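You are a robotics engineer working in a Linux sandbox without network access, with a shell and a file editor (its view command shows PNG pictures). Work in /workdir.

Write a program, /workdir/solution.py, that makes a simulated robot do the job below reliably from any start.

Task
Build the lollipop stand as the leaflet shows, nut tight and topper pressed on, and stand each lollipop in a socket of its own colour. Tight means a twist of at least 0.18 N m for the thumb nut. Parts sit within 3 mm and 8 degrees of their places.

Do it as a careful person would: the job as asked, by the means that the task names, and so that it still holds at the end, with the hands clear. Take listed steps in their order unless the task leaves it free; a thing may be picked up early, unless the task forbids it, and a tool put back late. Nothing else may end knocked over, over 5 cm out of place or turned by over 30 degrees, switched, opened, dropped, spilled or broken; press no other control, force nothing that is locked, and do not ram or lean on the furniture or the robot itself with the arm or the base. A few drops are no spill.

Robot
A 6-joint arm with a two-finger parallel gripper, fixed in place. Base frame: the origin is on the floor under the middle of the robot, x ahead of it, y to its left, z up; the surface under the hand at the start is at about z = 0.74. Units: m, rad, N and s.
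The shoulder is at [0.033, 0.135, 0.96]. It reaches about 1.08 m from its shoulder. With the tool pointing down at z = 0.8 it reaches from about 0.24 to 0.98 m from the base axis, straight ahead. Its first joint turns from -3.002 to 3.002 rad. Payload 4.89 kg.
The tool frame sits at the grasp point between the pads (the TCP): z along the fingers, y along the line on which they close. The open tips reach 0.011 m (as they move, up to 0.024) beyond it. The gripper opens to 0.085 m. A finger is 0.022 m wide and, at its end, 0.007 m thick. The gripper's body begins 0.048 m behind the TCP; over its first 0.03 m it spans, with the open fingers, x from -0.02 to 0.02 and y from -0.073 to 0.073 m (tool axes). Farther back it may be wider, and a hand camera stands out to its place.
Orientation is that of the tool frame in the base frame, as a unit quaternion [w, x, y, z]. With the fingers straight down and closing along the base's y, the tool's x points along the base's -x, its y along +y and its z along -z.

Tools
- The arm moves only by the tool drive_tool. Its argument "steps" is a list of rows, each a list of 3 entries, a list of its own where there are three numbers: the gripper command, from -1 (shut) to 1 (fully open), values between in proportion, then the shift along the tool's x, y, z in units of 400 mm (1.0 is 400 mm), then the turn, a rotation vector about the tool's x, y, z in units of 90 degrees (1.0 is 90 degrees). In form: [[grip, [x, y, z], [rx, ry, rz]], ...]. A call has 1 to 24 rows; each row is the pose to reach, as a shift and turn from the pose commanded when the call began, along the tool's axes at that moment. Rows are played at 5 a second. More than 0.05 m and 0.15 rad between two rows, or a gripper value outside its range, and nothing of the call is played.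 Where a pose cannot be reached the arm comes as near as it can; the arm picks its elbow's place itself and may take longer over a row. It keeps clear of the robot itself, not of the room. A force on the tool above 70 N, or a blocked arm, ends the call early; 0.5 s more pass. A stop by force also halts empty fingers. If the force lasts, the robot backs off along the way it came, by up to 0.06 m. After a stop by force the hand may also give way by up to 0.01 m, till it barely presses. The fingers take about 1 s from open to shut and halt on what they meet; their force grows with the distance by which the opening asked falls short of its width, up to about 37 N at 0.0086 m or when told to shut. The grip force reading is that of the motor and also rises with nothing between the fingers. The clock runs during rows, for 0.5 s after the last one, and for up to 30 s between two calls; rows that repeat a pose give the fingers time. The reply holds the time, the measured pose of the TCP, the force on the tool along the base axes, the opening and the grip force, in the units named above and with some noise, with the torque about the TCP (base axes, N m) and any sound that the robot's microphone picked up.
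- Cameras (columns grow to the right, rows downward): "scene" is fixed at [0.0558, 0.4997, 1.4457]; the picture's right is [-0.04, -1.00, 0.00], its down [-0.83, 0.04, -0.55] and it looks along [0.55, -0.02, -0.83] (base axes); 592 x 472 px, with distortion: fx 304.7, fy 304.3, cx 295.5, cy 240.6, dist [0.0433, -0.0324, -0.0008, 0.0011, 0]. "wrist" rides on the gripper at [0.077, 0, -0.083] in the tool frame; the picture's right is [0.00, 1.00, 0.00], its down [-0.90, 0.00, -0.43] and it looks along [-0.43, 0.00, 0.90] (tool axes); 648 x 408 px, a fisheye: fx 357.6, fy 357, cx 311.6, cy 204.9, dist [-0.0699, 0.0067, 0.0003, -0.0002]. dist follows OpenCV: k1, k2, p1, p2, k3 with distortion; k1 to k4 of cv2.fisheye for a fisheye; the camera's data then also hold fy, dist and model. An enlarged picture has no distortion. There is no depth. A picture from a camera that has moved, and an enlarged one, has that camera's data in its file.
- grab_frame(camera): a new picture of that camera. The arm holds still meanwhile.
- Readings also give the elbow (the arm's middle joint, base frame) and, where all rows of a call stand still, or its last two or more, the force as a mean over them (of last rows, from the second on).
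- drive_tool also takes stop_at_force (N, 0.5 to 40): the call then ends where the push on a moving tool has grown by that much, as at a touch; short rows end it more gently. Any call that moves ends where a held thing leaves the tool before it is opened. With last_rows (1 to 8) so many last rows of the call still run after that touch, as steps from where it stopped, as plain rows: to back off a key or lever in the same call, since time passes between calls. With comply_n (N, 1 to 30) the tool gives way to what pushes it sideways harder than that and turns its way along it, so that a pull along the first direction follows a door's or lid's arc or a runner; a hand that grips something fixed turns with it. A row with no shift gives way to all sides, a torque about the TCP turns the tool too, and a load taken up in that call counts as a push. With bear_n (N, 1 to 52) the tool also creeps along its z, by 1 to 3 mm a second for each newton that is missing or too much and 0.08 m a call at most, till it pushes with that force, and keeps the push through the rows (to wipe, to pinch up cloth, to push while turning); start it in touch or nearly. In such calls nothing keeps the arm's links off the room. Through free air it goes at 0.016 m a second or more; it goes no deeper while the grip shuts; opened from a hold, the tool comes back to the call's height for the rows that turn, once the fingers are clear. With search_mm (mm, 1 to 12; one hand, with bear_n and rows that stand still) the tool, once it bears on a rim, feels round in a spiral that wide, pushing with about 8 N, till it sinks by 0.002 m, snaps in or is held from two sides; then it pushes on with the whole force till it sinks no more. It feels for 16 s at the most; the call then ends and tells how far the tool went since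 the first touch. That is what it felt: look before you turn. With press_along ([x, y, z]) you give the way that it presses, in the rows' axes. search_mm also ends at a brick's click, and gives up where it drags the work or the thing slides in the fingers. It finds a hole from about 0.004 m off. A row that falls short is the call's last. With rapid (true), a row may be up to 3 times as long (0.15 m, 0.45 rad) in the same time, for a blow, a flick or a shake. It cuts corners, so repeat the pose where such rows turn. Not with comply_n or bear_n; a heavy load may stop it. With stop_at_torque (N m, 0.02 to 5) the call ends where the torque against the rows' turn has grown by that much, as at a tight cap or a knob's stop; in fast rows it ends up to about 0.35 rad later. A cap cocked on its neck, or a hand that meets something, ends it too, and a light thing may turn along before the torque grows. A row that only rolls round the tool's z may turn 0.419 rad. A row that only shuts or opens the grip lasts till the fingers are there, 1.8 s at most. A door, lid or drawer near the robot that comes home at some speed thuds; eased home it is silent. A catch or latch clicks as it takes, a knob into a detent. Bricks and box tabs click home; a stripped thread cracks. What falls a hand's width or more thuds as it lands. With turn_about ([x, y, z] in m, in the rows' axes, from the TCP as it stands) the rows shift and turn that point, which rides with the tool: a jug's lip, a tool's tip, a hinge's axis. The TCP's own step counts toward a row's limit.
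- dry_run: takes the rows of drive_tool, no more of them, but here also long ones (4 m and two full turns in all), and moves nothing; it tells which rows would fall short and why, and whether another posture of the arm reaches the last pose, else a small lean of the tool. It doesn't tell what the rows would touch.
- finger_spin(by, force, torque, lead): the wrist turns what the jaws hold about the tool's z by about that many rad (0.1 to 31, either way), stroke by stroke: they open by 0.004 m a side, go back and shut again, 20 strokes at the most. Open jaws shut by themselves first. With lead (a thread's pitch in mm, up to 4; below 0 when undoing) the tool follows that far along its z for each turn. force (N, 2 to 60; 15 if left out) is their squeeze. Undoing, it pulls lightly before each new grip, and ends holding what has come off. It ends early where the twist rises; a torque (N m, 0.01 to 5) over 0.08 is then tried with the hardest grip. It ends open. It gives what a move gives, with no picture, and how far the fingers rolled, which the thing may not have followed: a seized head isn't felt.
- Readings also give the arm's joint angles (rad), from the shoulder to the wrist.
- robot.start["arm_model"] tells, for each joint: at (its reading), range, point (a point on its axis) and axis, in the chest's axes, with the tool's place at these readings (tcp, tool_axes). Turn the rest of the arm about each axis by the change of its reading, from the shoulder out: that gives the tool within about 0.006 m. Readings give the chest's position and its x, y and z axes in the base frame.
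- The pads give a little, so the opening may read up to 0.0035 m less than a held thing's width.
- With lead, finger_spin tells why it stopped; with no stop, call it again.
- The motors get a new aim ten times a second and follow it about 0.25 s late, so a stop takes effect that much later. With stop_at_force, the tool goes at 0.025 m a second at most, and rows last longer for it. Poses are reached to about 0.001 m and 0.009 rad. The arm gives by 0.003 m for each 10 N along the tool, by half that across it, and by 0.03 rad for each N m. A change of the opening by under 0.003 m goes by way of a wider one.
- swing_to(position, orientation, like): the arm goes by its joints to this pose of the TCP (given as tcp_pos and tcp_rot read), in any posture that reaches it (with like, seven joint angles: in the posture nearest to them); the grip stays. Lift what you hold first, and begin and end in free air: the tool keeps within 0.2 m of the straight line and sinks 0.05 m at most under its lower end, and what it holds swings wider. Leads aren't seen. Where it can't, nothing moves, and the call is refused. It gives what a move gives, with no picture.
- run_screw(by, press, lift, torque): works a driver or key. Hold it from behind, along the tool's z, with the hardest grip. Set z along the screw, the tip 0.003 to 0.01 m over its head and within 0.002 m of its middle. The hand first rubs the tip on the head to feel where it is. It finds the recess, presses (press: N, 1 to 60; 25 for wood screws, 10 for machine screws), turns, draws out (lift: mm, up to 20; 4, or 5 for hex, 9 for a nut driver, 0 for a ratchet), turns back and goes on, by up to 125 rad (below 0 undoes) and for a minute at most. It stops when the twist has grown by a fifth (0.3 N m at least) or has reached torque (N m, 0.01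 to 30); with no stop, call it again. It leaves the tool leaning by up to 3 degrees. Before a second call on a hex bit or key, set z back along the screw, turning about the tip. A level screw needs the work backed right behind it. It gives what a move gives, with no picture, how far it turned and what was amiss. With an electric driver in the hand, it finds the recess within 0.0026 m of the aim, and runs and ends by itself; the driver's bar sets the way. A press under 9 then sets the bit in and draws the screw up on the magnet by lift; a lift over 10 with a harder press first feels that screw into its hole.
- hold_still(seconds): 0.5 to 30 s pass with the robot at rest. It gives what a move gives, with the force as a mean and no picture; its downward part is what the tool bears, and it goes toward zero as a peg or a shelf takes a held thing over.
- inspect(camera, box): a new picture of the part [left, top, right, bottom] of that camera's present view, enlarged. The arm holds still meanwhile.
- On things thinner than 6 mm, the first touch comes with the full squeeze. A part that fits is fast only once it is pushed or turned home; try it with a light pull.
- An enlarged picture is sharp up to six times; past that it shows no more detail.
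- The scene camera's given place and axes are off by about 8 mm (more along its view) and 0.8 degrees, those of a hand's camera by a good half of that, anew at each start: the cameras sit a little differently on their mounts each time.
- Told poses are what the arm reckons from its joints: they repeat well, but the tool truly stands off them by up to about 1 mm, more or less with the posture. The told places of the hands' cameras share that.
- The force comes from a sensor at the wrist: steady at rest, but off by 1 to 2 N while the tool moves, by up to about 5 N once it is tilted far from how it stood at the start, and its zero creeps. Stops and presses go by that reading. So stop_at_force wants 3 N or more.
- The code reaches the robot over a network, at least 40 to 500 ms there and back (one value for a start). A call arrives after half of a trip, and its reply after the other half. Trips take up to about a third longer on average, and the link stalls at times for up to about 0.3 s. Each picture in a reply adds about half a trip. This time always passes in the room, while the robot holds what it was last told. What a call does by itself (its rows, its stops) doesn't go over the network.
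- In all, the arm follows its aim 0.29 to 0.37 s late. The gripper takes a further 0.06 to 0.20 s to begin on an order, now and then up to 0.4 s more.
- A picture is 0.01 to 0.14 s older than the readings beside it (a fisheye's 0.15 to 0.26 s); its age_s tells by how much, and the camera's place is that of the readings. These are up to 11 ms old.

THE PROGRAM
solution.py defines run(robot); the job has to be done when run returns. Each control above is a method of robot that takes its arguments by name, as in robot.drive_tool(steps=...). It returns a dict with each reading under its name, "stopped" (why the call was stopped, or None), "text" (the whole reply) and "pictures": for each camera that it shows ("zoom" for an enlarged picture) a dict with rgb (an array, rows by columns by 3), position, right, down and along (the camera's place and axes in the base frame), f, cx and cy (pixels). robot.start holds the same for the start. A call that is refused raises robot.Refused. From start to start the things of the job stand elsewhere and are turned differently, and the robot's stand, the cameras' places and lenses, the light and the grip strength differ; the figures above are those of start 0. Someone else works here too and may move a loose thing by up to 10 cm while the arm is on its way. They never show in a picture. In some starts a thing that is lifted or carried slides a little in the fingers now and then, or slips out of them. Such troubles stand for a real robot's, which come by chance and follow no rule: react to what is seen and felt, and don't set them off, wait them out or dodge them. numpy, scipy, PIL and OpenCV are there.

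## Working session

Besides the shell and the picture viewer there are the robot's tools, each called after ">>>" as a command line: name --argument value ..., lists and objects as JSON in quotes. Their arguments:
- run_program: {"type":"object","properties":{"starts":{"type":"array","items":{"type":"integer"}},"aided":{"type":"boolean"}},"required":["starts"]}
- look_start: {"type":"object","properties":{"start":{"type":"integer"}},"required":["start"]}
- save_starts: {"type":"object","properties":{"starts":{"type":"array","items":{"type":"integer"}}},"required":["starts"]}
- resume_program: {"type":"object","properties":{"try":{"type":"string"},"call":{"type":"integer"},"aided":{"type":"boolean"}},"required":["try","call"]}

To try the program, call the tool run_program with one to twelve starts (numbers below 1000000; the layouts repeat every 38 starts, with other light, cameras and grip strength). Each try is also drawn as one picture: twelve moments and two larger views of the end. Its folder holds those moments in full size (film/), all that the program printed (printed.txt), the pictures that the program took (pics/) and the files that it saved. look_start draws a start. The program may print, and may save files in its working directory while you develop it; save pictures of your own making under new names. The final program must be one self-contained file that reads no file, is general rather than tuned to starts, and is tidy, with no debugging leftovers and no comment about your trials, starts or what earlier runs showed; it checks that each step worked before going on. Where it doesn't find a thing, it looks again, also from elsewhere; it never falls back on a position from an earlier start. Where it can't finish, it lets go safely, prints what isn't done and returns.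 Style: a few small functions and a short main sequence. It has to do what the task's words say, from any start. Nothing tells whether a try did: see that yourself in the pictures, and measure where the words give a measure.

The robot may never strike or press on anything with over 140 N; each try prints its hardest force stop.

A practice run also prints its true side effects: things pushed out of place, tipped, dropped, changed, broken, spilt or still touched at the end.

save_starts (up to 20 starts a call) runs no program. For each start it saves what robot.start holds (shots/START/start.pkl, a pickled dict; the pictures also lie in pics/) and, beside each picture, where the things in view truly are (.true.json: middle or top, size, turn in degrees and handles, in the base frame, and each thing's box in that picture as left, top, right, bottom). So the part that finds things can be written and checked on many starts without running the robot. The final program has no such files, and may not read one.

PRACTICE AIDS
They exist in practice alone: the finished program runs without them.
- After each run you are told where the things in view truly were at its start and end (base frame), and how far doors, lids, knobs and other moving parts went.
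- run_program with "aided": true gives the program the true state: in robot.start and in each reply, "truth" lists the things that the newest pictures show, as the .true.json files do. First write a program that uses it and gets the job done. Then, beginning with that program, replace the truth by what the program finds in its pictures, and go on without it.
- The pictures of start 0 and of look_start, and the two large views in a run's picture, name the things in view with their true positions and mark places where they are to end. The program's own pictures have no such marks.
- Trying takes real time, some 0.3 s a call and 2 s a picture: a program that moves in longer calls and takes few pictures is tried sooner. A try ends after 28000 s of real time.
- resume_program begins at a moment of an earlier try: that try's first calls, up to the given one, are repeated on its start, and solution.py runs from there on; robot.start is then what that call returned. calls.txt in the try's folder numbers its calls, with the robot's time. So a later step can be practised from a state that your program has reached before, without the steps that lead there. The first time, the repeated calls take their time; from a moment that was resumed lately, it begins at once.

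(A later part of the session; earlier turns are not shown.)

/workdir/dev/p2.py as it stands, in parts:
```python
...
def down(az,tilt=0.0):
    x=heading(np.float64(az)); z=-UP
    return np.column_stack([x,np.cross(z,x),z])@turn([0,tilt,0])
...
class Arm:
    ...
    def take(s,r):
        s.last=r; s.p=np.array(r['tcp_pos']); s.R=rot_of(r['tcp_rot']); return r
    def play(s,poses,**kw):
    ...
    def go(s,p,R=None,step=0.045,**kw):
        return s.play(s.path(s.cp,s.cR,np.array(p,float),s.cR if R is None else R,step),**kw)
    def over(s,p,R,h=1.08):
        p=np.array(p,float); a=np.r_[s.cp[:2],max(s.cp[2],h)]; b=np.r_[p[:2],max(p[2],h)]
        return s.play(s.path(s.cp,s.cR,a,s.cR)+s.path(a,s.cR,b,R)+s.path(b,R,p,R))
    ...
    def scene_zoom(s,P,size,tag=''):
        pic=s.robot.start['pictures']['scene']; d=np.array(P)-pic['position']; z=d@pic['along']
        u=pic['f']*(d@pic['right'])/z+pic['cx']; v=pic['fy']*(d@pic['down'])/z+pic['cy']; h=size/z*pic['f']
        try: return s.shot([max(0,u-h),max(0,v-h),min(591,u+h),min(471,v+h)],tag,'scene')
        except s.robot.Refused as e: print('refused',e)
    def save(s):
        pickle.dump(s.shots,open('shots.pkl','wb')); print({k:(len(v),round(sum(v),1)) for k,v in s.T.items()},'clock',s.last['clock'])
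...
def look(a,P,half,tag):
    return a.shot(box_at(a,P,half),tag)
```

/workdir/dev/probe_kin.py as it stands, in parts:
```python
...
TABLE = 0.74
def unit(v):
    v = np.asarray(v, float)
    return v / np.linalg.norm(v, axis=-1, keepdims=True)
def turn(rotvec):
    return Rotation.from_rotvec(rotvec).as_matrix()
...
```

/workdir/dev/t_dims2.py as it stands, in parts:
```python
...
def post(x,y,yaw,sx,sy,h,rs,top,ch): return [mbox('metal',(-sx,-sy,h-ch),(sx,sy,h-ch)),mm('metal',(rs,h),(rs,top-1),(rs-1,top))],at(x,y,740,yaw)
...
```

View /workdir/tmp/a.png

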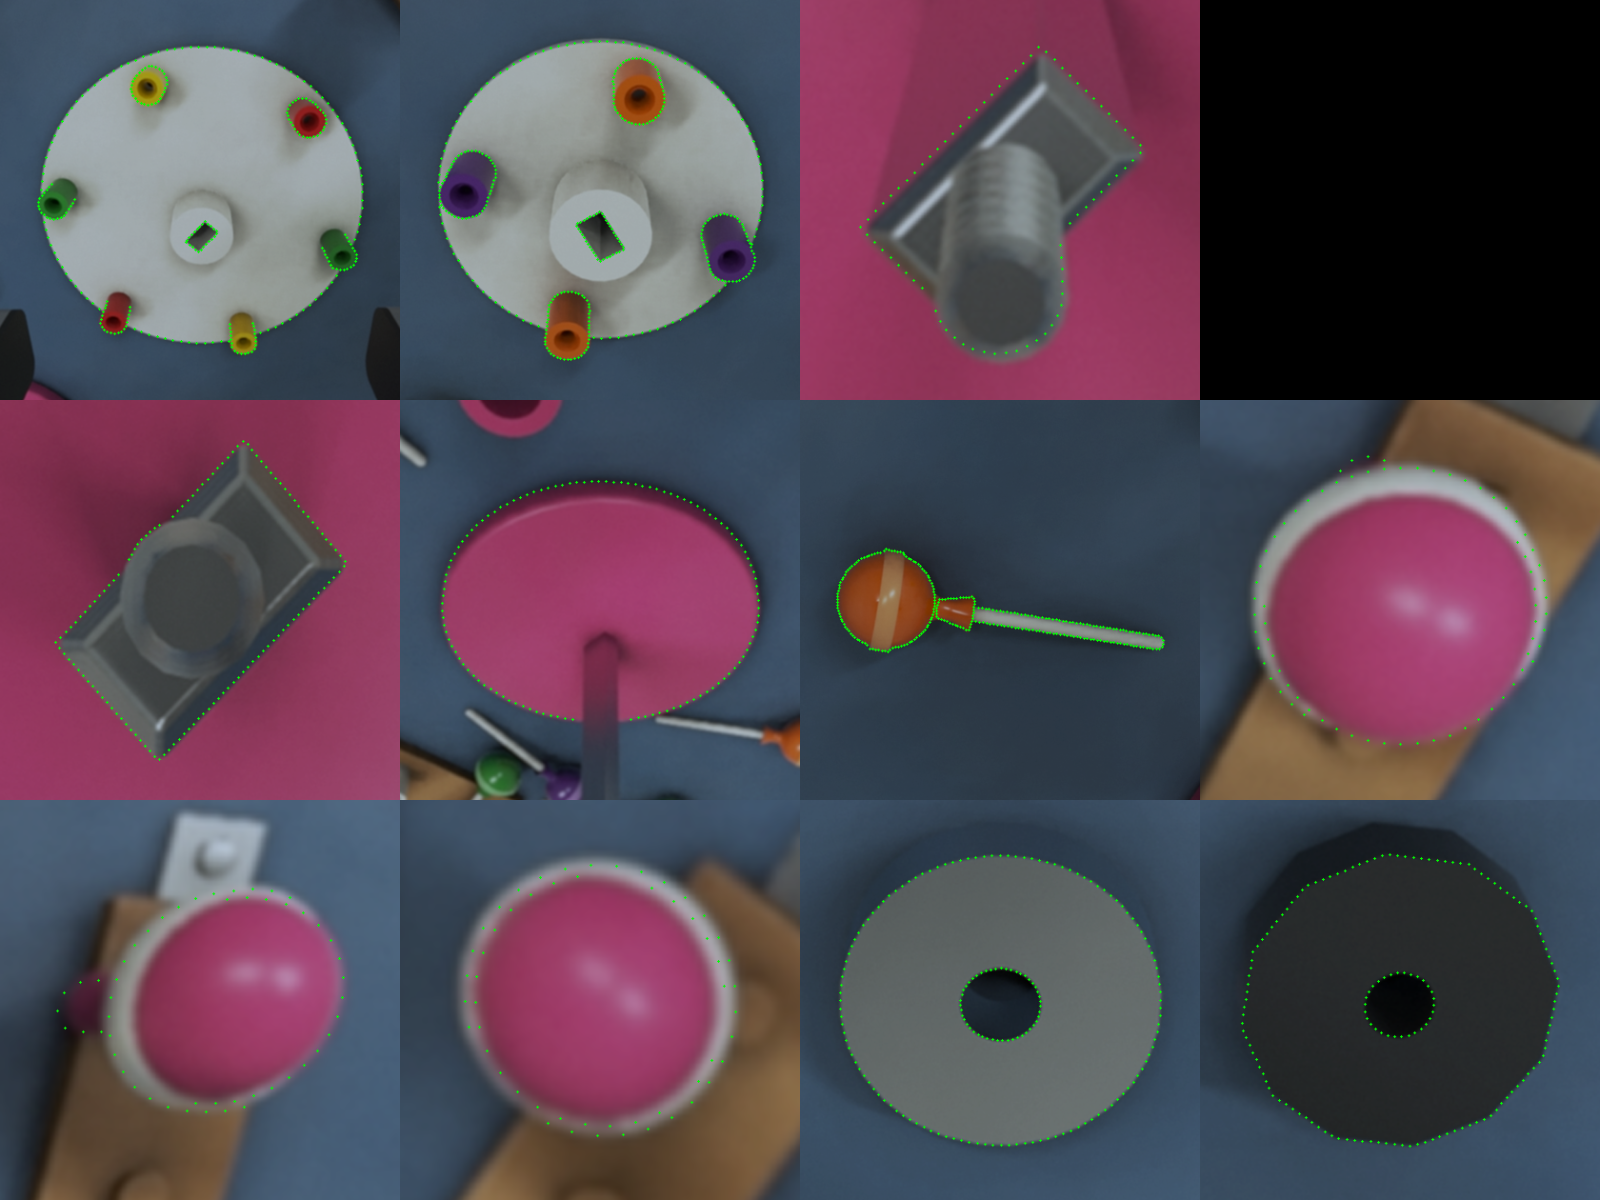

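```bash
cd /workdir
cat dev/probe_kin.py dev/p2.py > solution.py; cat >> solution.py <<'EOF'
def brief(r): return ' '.join(l for l in r['text'].split('\n') if not l.startswith(('chest','elbow','joint','tcp_rot')))
def run(robot):
    a=Arm(robot)
    def gap(w):
        a.grip=w/0.085*2-1; r=a.play([(a.cp,a.cR)]); print('gap',w,r['width'],r['gripper_force'])
    z=unit([0.83,0,-0.55]); p=np.array([0.40,0.49,1.04])
    for roll,w in ((1.57+0.7,0.035),(0.7,0.035),(0.7,0.06)):
        y=np.array([0,1.,0]); R=np.column_stack([np.cross(y,z),y,z])@turn([0,0,roll-0.7])
        a.grip=w/0.085*2-1; a.go(p,R); gap(w); a.scene_zoom(p-0.07*z,0.115,'hand')
    F=np.array([.5518,.4801,.74]); yawF=np.radians(-45.1)
    def hold(P,h,az,alpha,d):
        R=down(az,-alpha); return np.array([P[0],P[1],TABLE+h])-d*R[:,2],R
    def pick(P,h,az,alpha,d,w,tag):
        p,R=hold(P,h,az,alpha,d); a.grip=w/0.085*2-1
        q=p+[0,0,0.05]; far=np.hypot(p[0]-.06,p[1])>0.85
        mid=q-(0.15*unit([p[0]-.06,p[1],0]) if far else 0)+[0,0,.1]
        a.over(mid,R,1.05); a.go(q,R); look(a,np.r_[P,TABLE+h],0.04,tag+' hover')
        a.go(p,R,stop_at_force=6); gap(0); a.go(q,R); a.go(mid,R)
    def put(h0,hg,hend,az,alpha,d,tag,half=0.04):
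        p,R=hold(F,0.194+0.008+hg,az,alpha,d); a.over(p,R,1.05); look(a,F+[0,0,.2],half,tag+' above')
        for h,step in hend:
            r=a.go(hold(F,h+hg,az,alpha,d)[0],R,step=step,stop_at_force=6); print(tag,h,brief(r))
            if r['stopped']: break
    def leave(w,tag):
        gap(w); r=a.go(a.cp+[0,0,0.03]); a.go(np.r_[a.cp[:2],1.0]); print(brief(r)); a.scene_zoom(F+[0,0,.1],0.12,tag)
    A=np.radians(40)
    pick((.547,.859),0.013,np.radians(240),A,0.011,0.04,'short')
    put(0,0.013,[(0.165,.005),(0.145,.002),(0.02,.006),(0.007,.001)],np.radians(220),A,0.011,'short'); leave(0.04,'short done')
    pick((.3688,.6295),0.021,np.radians(-41.4+270),A,0.012,0.044,'large')
    put(0,0.021,[(0.165,.005),(0.145,.002),(0.04,.006),(0.029,.001)],yawF+np.radians(270),A,0.012,'large',0.09); leave(0.044,'large done')
    pick((.410,.4579),0.05,np.radians(220),A,0.011,0.04,'long')
    put(0,0.05,[(0.165,.005),(0.145,.002),(0.07,.006),(0.059,.001)],np.radians(220),A,0.011,'long',0.05); leave(0.04,'long done')
    pick((.5845,.7273),0.021,np.radians(-150.3),0,0.012,0.044,'small')
    put(0,0.021,[(0.165,.005),(0.145,.002),(0.119,.002)],yawF+np.pi,0,0.012,'small',0.06); leave(0.044,'small done')
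    pick((.2416,.8641),0.004,np.radians(250),0,0.0205,0.04,'collar')
    put(0,0.004,[(0.185,.001),(0.148,.002)],np.radians(220),0,0.0205,'collar',0.025); leave(0.04,'collar done')
    pick((.2309,.5283),0.007,np.radians(250),0,0.0165,0.042,'nut')
    put(0,0.007,[(0.185,.001),(0.160,.002)],np.radians(220),0,0.0165,'nut',0.025)
    a.scene_zoom(F+[0,0,.19],0.04,'nut on')
    for k in range(2):
        r=a.take(robot.finger_spin(by=12,force=15,torque=0.25,lead=1.0)); print('spin',brief(r)); a.scene_zoom(F+[0,0,.19],0.04,'nut spun')
    a.save()
EOF
```

```text
(no output)
```

>>> run_program --starts '[0]'

```text
start 0: the program ran to its end; ended at 283 s after 106 calls; force stops 0; side effects: none; picture: runs/007_start0/film.png
truly, at the start (base frame, m): stand foot middle [0.552, 0.481, 0.837], turned -45.0 degrees; large tier middle [0.368, 0.63, 0.755], turned -41.0 degrees; small tier middle [0.584, 0.728, 0.755], turned -150.0 degrees; short sleeve middle [0.547, 0.86, 0.751], turned -29.0 degrees; long sleeve middle [0.41, 0.459, 0.77], turned -109.0 degrees; collar middle [0.242, 0.865, 0.744], turned -55.0 degrees; lollipop middle [0.788, 0.197, 0.752], turned 20.0 degrees; lollipop middle [0.67, 0.635, 0.748], turned 159.0 degrees; lollipop middle [0.72, 0.489, 0.748], turned -179.0 degrees; lollipop middle [0.895, 0.355, 0.748], turned 33.0 degrees; lollipop middle [0.436, 0.389, 0.748], turned -56.0 degrees; lollipop middle [0.696, 0.405, 0.752], turned -119.0 degrees; lollipop middle [0.658, 0.439, 0.748], turned 131.0 degrees; lollipop middle [0.633, 0.557, 0.748], turned 173.0 degrees; lollipop middle [0.78, 0.351, 0.752], turned 174.0 degrees; lollipop middle [0.502, 0.332, 0.748], turned 4.0 degrees
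truly, at the end (base frame, m): stand foot middle [0.552, 0.481, 0.837], turned -45.0 degrees; large tier middle [0.552, 0.48, 0.795], turned -45.0 degrees; small tier middle [0.552, 0.48, 0.885], turned 135.0 degrees; collar middle [0.552, 0.48, 0.904], turned -85.0 degrees; lollipop middle [0.788, 0.197, 0.752], turned 20.0 degrees; lollipop middle [0.67, 0.635, 0.748], turned 159.0 degrees; lollipop middle [0.72, 0.489, 0.748], turned -179.0 degrees; lollipop middle [0.895, 0.355, 0.748], turned 33.0 degrees; lollipop middle [0.436, 0.389, 0.748], turned -56.0 degrees; lollipop middle [0.696, 0.405, 0.752], turned -119.0 degrees; lollipop middle [0.633, 0.557, 0.748], turned 173.0 degrees; lollipop middle [0.78, 0.351, 0.752], turned 174.0 degrees; lollipop middle [0.502, 0.332, 0.748], turned 4.0 degrees; thumb nut middle [0.552, 0.481, 0.921], turned -106.0 degrees; ball topper middle [0.233, 0.696, 0.786], turned 31.0 degrees; leaflet middle [0.976, 0.491, 0.873], turned -50.0 degrees
 0.01] | width: 0.0279 | gripper_force: 37.0 | joint angles: [0.576, 0.532, 0.0, 1.459, 1.991, 1.569, -0.119] | elbow: [0.237, 0.1231, 1.326] | joints allow a turn about the tool's z of: [3.142, -2.793] | chest position: [-0.0001, -0.0001, 0.9599] | chest axes: [[1.0, 0.0, 0.0], [0.0, 1.0, 0.0], [0.0, 0.0, 1.0]] | stopped in row 16: the force on the tool changed by as much as was asked; the commanded pose now lies on the row's line, as far along as the tool got
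collar 0.148 clock: 161.9 tcp_pos: [0.5515, 0.4796, 0.9242] contact_force: [-0.4, -0.4, 1.2] wrist_torque: [0.08, -0.05, 0.01] width: 0.0279 gripper_force: 37.0 stopped in row 16: the force on the tool changed by as much as was asked; the commanded pose now lies on the row's line, as far along as the tool got
gap 0.04 0.0409 0.1
clock: 164.1 tcp_pos: [0.5514, 0.4796, 0.9539] contact_force: [-0.5, -0.5, 0.7] wrist_torque: [0.08, -0.06, -0.03] width: 0.0409 gripper_force: 0.1
gap 0 0.0296 36.4
STOP clock: 185.0 | tcp_pos: [0.5512, 0.4799, 0.9566] | tcp_rot: [-0.001, -0.345, 0.939, -0.003] | contact_force: [-1.9, -1.3, -0.4] | wrist_torque: [0.12, -0.11, 0.01] | width: 0.0296 | gripper_force: 36.6 | joint angles: [0.579, 0.504, 0.0, 1.412, 1.915, 1.576, -0.124] | elbow: [0.228, 0.118, 1.3319] | joints allow a turn about the tool's z of: [3.142, -2.793] | chest position: [-0.0001, -0.0001, 0.9599] | chest axes: [[1.0, 0.0, 0.0], [0.0, 1.0, 0.0], [0.0, 0.0, 1.0]] | stopped in row 14: the force on the tool changed by as much as was asked; the commanded pose now lies on the row's line, as far along as the tool got
nut 0.185 clock: 185.0 tcp_pos: [0.5512, 0.4799, 0.9566] contact_force: [-1.9, -1.3, -0.4] wrist_torque: [0.12, -0.11, 0.01] width: 0.0296 gripper_force: 36.6 stopped in row 14: the force on the tool changed by as much as was asked; the commanded pose now lies on the row's line, as far along as the tool got
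spin clock: 206.5 tcp_pos: [0.5517, 0.4814, 0.9551] contact_force: [-0.6, 0.4, 0.6] mean force: [-0.66, 0.35, 0.73] wrist_torque: [-0.01, -0.04, -0.02] width: 0.0051 gripper_force: 35.7 fingers rolled: 2.793 strokes: 2 stopped: the grip shut on nothing
spin clock: 282.3 tcp_pos: [0.5515, 0.4809, 0.9547] contact_force: [-0.6, -0.1, 0.3] mean force: [-0.55, -0.1, 0.34] wrist_torque: [0.03, -0.09, 0.0] width: 0.0127 gripper_force: 0.1 fingers rolled: 10.245 strokes: 9 stopped: it turns too hard, or the strokes slip, at about 0.10 N m
{'drive_tool': (81, 162.0), 'inspect': (23, 34.7)} clock 282.3
```

```bash
cd /workdir; ls; ls dev dev/src runs
```

```text
dev
pics
runs
shots
solution.py
start0
tmp
dev:
colors.py
devlib.py
ortho_scene.py
p2.py
probe_kin.py
probe_lib.py
sheet.py
src
t_cal.py
t_cal2.py
t_cmd.py
t_dims.py
t_dims2.py
t_tips.py

dev/src:
00_head.py
20_vision.py

runs:
003_start0
004_start0
005_start30
005_start35
005_start4
005_start5
006_start0
006_start1
006_start15
006_start19
006_start2
006_start27
006_start29
006_start3
006_start31
006_start33
006_start35
006_start9
007_start0
```

```bash
cd /workdir; cat dev/src/00_head.py dev/src/20_vision.py
```

```text
"""Build the lollipop stand as the leaflet shows and stand the lollipops in their sockets.

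Parts are found with the wrist camera: colours give a first guess and a model of each part is
then fitted to the edges in the pictures. Poses are 4 x 4 matrices in the base frame; a part's
own z runs along its axis, from the end that goes down in the finished stand.
"""
from collections import namedtuple
from dataclasses import dataclass

import cv2
import numpy as np
from scipy.optimize import least_squares
from scipy.spatial.transform import Rotation

cv2.setNumThreads(1)


class Trouble(Exception):
    """A step did not work."""


# ---------------------------------------------------------------- geometry

UP = np.array([0.0, 0.0, 1.0])
TABLE = 0.74


def unit(v):
    v = np.asarray(v, float)
    return v / np.maximum(np.linalg.norm(v, axis=-1, keepdims=True), 1e-12)


def heading(angle):
    angle = np.asarray(angle, float)
    return np.stack([np.cos(angle), np.sin(angle), 0 * angle], -1)


def bearing(v):
    return np.arctan2(v[..., 1], v[..., 0])


def angle_between(a, b):
    return np.arccos(np.clip((unit(a) * unit(b)).sum(-1), -1, 1))


def turn(rotvec):
    return Rotation.from_rotvec(rotvec).as_matrix()


def rotvec_of(matrix):
    return Rotation.from_matrix(matrix).as_rotvec()


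def swing(a, b):
    """The least rotation that takes direction a to direction b."""
    return turn(unit(np.cross(a, b)) * angle_between(a, b)[..., None])


def frame(place, axes=np.eye(3)):
    place, axes = np.asarray(place, float), np.asarray(axes, float)
    pose = np.zeros(np.broadcast_shapes(place.shape[:-1], axes.shape[:-2]) + (4, 4))
    pose[..., :3, :3], pose[..., :3, 3], pose[..., 3, 3] = axes, place, 1
    return pose


def place_of(pose):
    return pose[..., :3, 3]


def axis_of(pose):
    return pose[..., :3, 2]


def shifted(pose, by):
    return frame(place_of(pose) + by, pose[..., :3, :3])


def apply(pose, points):
    return np.asarray(points) @ np.swapaxes(pose[..., :3, :3], -1, -2) + pose[..., None, :3, 3]


def along(pose, height):
    """The point at this height on a pose's own z axis."""
    return place_of(pose) + height * axis_of(pose)


def twist(six):
    return frame(six[:3], turn(six[3:]))


def apart(a, b):
    """The level distance between points."""
    return np.linalg.norm((np.asarray(a) - b)[..., :2], axis=-1)


# ---------------------------------------------------------------- pictures and model fitting

TABLE_RGB = np.array([75.0, 98.0, 122.0], np.float32)
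HUES = {  # hue and its tolerance (degrees), least saturation
    "table": (-123, 30, 0.055), "wood": (58, 9, 0.11), "pink": (3, 12, 0.11), "red": (25, 10, 0.22),
    "orange": (43, 8, 0.2), "yellow": (79, 12, 0.15), "green": (155, 35, 0.1), "purple": (-58, 24, 0.1)}


class View:
    """An enlarged picture with its camera's pose; `blind` marks what the hand hides."""

    def __init__(self, picture, camera, balance):
        self.rgb = picture["rgb"].astype(np.float32) * balance
        self.camera, self.f = camera, picture["f"]
        self.middle = np.array([picture["cx"], picture["cy"]])
        self.blind = np.zeros(self.rgb.shape[:2], np.uint8)
        smooth = cv2.GaussianBlur(self.rgb, (0, 0), 0.8)
        self.light = smooth.mean(2)
        r, g, b = np.moveaxis(smooth / (3 * self.light[..., None] + 6), 2, 0)
        self.saturation, hue = cv2.cartToPolar(r - g, (r + g) / 2 - b, angleInDegrees=True)
        self.masks = {name: (abs((hue - mean + 180) % 360 - 180) < spread) & (self.saturation > least)
                      for name, (mean, spread, least) in HUES.items()}
        table = self.masks["table"]
        self.level = np.median(self.light[table]) if table.mean() > 0.03 else 0.5 * np.percentile(self.light, 90)
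        self.masks["grey"] = (self.saturation < 0.075) & ~table
        self.masks["white"] = (self.saturation < 0.1) & ~table & (self.light > 1.15 * self.level)
        self.masks["dark"] = (self.light < 0.8 * self.level) & ~table

    def depth(self, points):
        return (points - place_of(self.camera)) @ axis_of(self.camera)

    def project(self, points):
        local = (points - place_of(self.camera)) @ self.camera[:3, :3]
        return self.f * local[..., :2] / np.maximum(local[..., 2:], 0.01) + self.middle

    def lift(self, pixels, height):
        """The points at this height that the pixels show."""
        flat = (np.asarray(pixels) - self.middle) / self.f
        rays = np.concatenate([flat, np.ones_like(flat[..., :1])], -1) @ self.camera[:3, :3].T
        eye = place_of(self.camera)
        return eye + rays * (height - eye[2]) / np.minimum(rays[..., 2:], -0.05)

    def scale(self, point):
        """Pixels for a metre at this point."""
        return self.f / max(self.depth(point), 0.01)

    def shows(self, points):
        return sample(1 - self.blind, self.project(points)) > 0.99


def sample(image, pixels):
    """The image's values at these pixels; zero outside it."""
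    flat = np.asarray(pixels, np.float32).reshape(-1, 2)
    grid = np.pad(flat, ((0, -len(flat) % 256 or 256), (0, 0))).reshape(-1, 256, 2)
    values = cv2.remap(np.asarray(image, np.float32), grid, None, cv2.INTER_LINEAR)
    return values.reshape(-1, *image.shape[2:])[:len(flat)].reshape(np.shape(pixels)[:-1] + image.shape[2:])


def silhouette(view, pose, piece):
    """The corners of a convex piece's outline: in the piece's frame, and in the picture."""
    pixels = view.project(apply(pose, piece.points))
    corners = cv2.convexHull(pixels.astype(np.float32), returnPoints=False).ravel()
    return piece.points[corners], pixels[corners]


def sides(polygon):
    """Outward normals and lengths of a convex polygon's sides."""
    steps = np.roll(polygon, -1, 0) - polygon
    return unit(steps[:, ::-1] * [1, -1]), np.linalg.norm(steps, axis=1)


def outline(view, pose, shape):
    """For each coloured piece: visible points of its outline, with their normals in the picture."""
    hulls = [silhouette(view, pose, piece) for piece in shape]
    covers = []
    for corners, polygon in hulls:
        nearness = 1 / np.maximum(view.depth(apply(pose, corners)), 0.01)
        plane = np.linalg.lstsq(np.c_[polygon, np.ones(len(polygon))], nearness, rcond=None)[0]
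        normals = sides(polygon)[0]
        covers.append((normals, (normals * polygon).sum(1), plane, polygon.min(0) - 2, polygon.max(0) + 2))
    for piece, (corners, polygon), own in zip(shape, hulls, covers):
        if piece.colour is None or len(polygon) < 3:
            continue
        normals, lengths = sides(polygon)
        ends = np.cumsum(lengths)
        count = int(np.clip(ends[-1] / 4, 12, 120))
        marks = (np.arange(count) + 0.5) * ends[-1] / count
        side = np.searchsorted(ends, marks)
        share = ((ends[side] - marks) / lengths[side])[:, None]
        points = share * corners[side] + (1 - share) * corners[(side + 1) % len(corners)]
        world = apply(pose, points)
        pixels, depth = view.project(world), view.depth(world)
        seen = sample(1 - view.blind, pixels + 3 * normals[side]) * sample(1 - view.blind, pixels) > 0.99
        for other, (walls, limits, plane, low, high) in zip(shape, covers):
            if other is not piece and (low < own[4]).all() and (high > own[3]).all():
                inside = (pixels @ walls.T - limits).max(1) < 1.5
                behind = (pixels @ plane[:2] + plane[2]) * (depth - 0.0005) > 1
                seen &= ~(inside & (behind | (other.colour == piece.colour)))
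        if seen.any():
            yield piece.colour, points[seen], pixels[seen], normals[side][seen]


def find_edges(view, colour, pixels, normals, reach):
    """How far along each normal the colour ends, and whether a clear edge lies there."""
    offsets = np.arange(-reach - 4, reach + 4.1, 0.5)
    lines = pixels[:, None] + offsets[:, None] * normals[:, None]
    rgb = sample(view.rgb, lines)
    change = np.zeros(lines.shape[:2])
    change[:, 2:-2] = np.linalg.norm(rgb[:, 4:] - rgb[:, :-4], axis=2) / view.level
    if colour == "hole":
        light = np.log(rgb.mean(2) + 8)
        gate = np.clip(3 * (np.roll(light, -4, 1) - np.roll(light, 4, 1)), 0, 1)
    elif colour == "metal":
        gate = 1 - 0.7 * np.roll(sample(view.masks["pink"] | view.masks["table"], lines), 5, 1)
    else:
        share = cv2.blur(sample(view.masks[colour], lines), (5, 1))
        gate = np.roll(share, 5, 1) * (1 - 0.9 * np.roll(share, -5, 1))
    score = np.sqrt(change) * (gate + 0.03) * (1 - 0.4 * (offsets / (reach + 4)) ** 2)
    rows = np.arange(len(pixels))[:, None]
    best = score[:, 8:-8].argmax(1)[:, None] + 8
    near = best + np.arange(-3, 4)
    around = near[rows, change[rows, near].argmax(1)[:, None]] + np.arange(-3, 4)
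    weights = np.maximum(change[rows, around] - 0.6 * change[rows, around].max(1, keepdims=True), 0) + 1e-9
    clear = (gate[rows, best] > 0.3) & (change[rows, best] > 0.1)
    return (weights * offsets[around]).sum(1) / weights.sum(1), clear[:, 0]


Edges = namedtuple("Edges", "view points normals marks clear")


def match_edges(view, pose, shape, reach):
    """Pair the model's outline with the picture's edges, up to `reach` metres from it."""
    pixels_off = int(np.clip(reach * view.scale(place_of(pose)), 2, 45))
    parts = [(np.zeros((0, 3)), np.zeros((0, 2)), np.zeros(0), np.zeros(0, bool))]
    for colour, points, pixels, normals in outline(view, pose, shape):
        offsets, clear = find_edges(view, colour, pixels, normals, pixels_off)
        parts.append((points, normals, (pixels * normals).sum(1) + offsets, clear))
    return Edges(view, *map(np.concatenate, zip(*parts)))


def misses(edges, pose):
    return (edges.view.project(apply(pose, edges.points)) * edges.normals).sum(1) - edges.marks


def fit(shape, pose, views, play, reach=0.004, pivot=0.0):
    """Fit a shape to the pictures. `play` is the expected error of the pose: three shifts and three
    turns along its own axes, about the height `pivot`. Returns it with the share of outline that matched."""
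    start, back, state = pose @ frame(pivot * UP), frame(-pivot * UP), np.zeros(6)
    play = np.asarray(play, float)
    for stage in (reach, reach / 2, reach / 4, reach / 8):
        matches = [match_edges(view, pose, shape, stage) for view in views]
        clear = np.concatenate([edges.clear for edges in matches])
        soft = np.concatenate([np.full(len(edges.clear), max(0.6, 0.3 * stage * edges.view.scale(place_of(pose))))
                               for edges in matches])

        def errors(six):
            moved = start @ twist(six * play) @ back
            return np.concatenate([misses(edges, moved) for edges in matches])

        for _ in range(3):
            error = errors(state)
            slope = np.stack([(errors(state + 1e-3 * step) - error) / 1e-3 for step in np.eye(6)], 1)
            weight = 0.3 * clear / (1 + (error / soft) ** 2) ** 2
            state -= np.linalg.solve(slope.T @ (slope * weight[:, None]) + np.eye(6), slope.T @ (weight * error) + state)
        pose = start @ twist(state * play) @ back
    return pose, (clear & (abs(errors(state)) < 2 * soft)).sum() / max(len(clear), 25)
```

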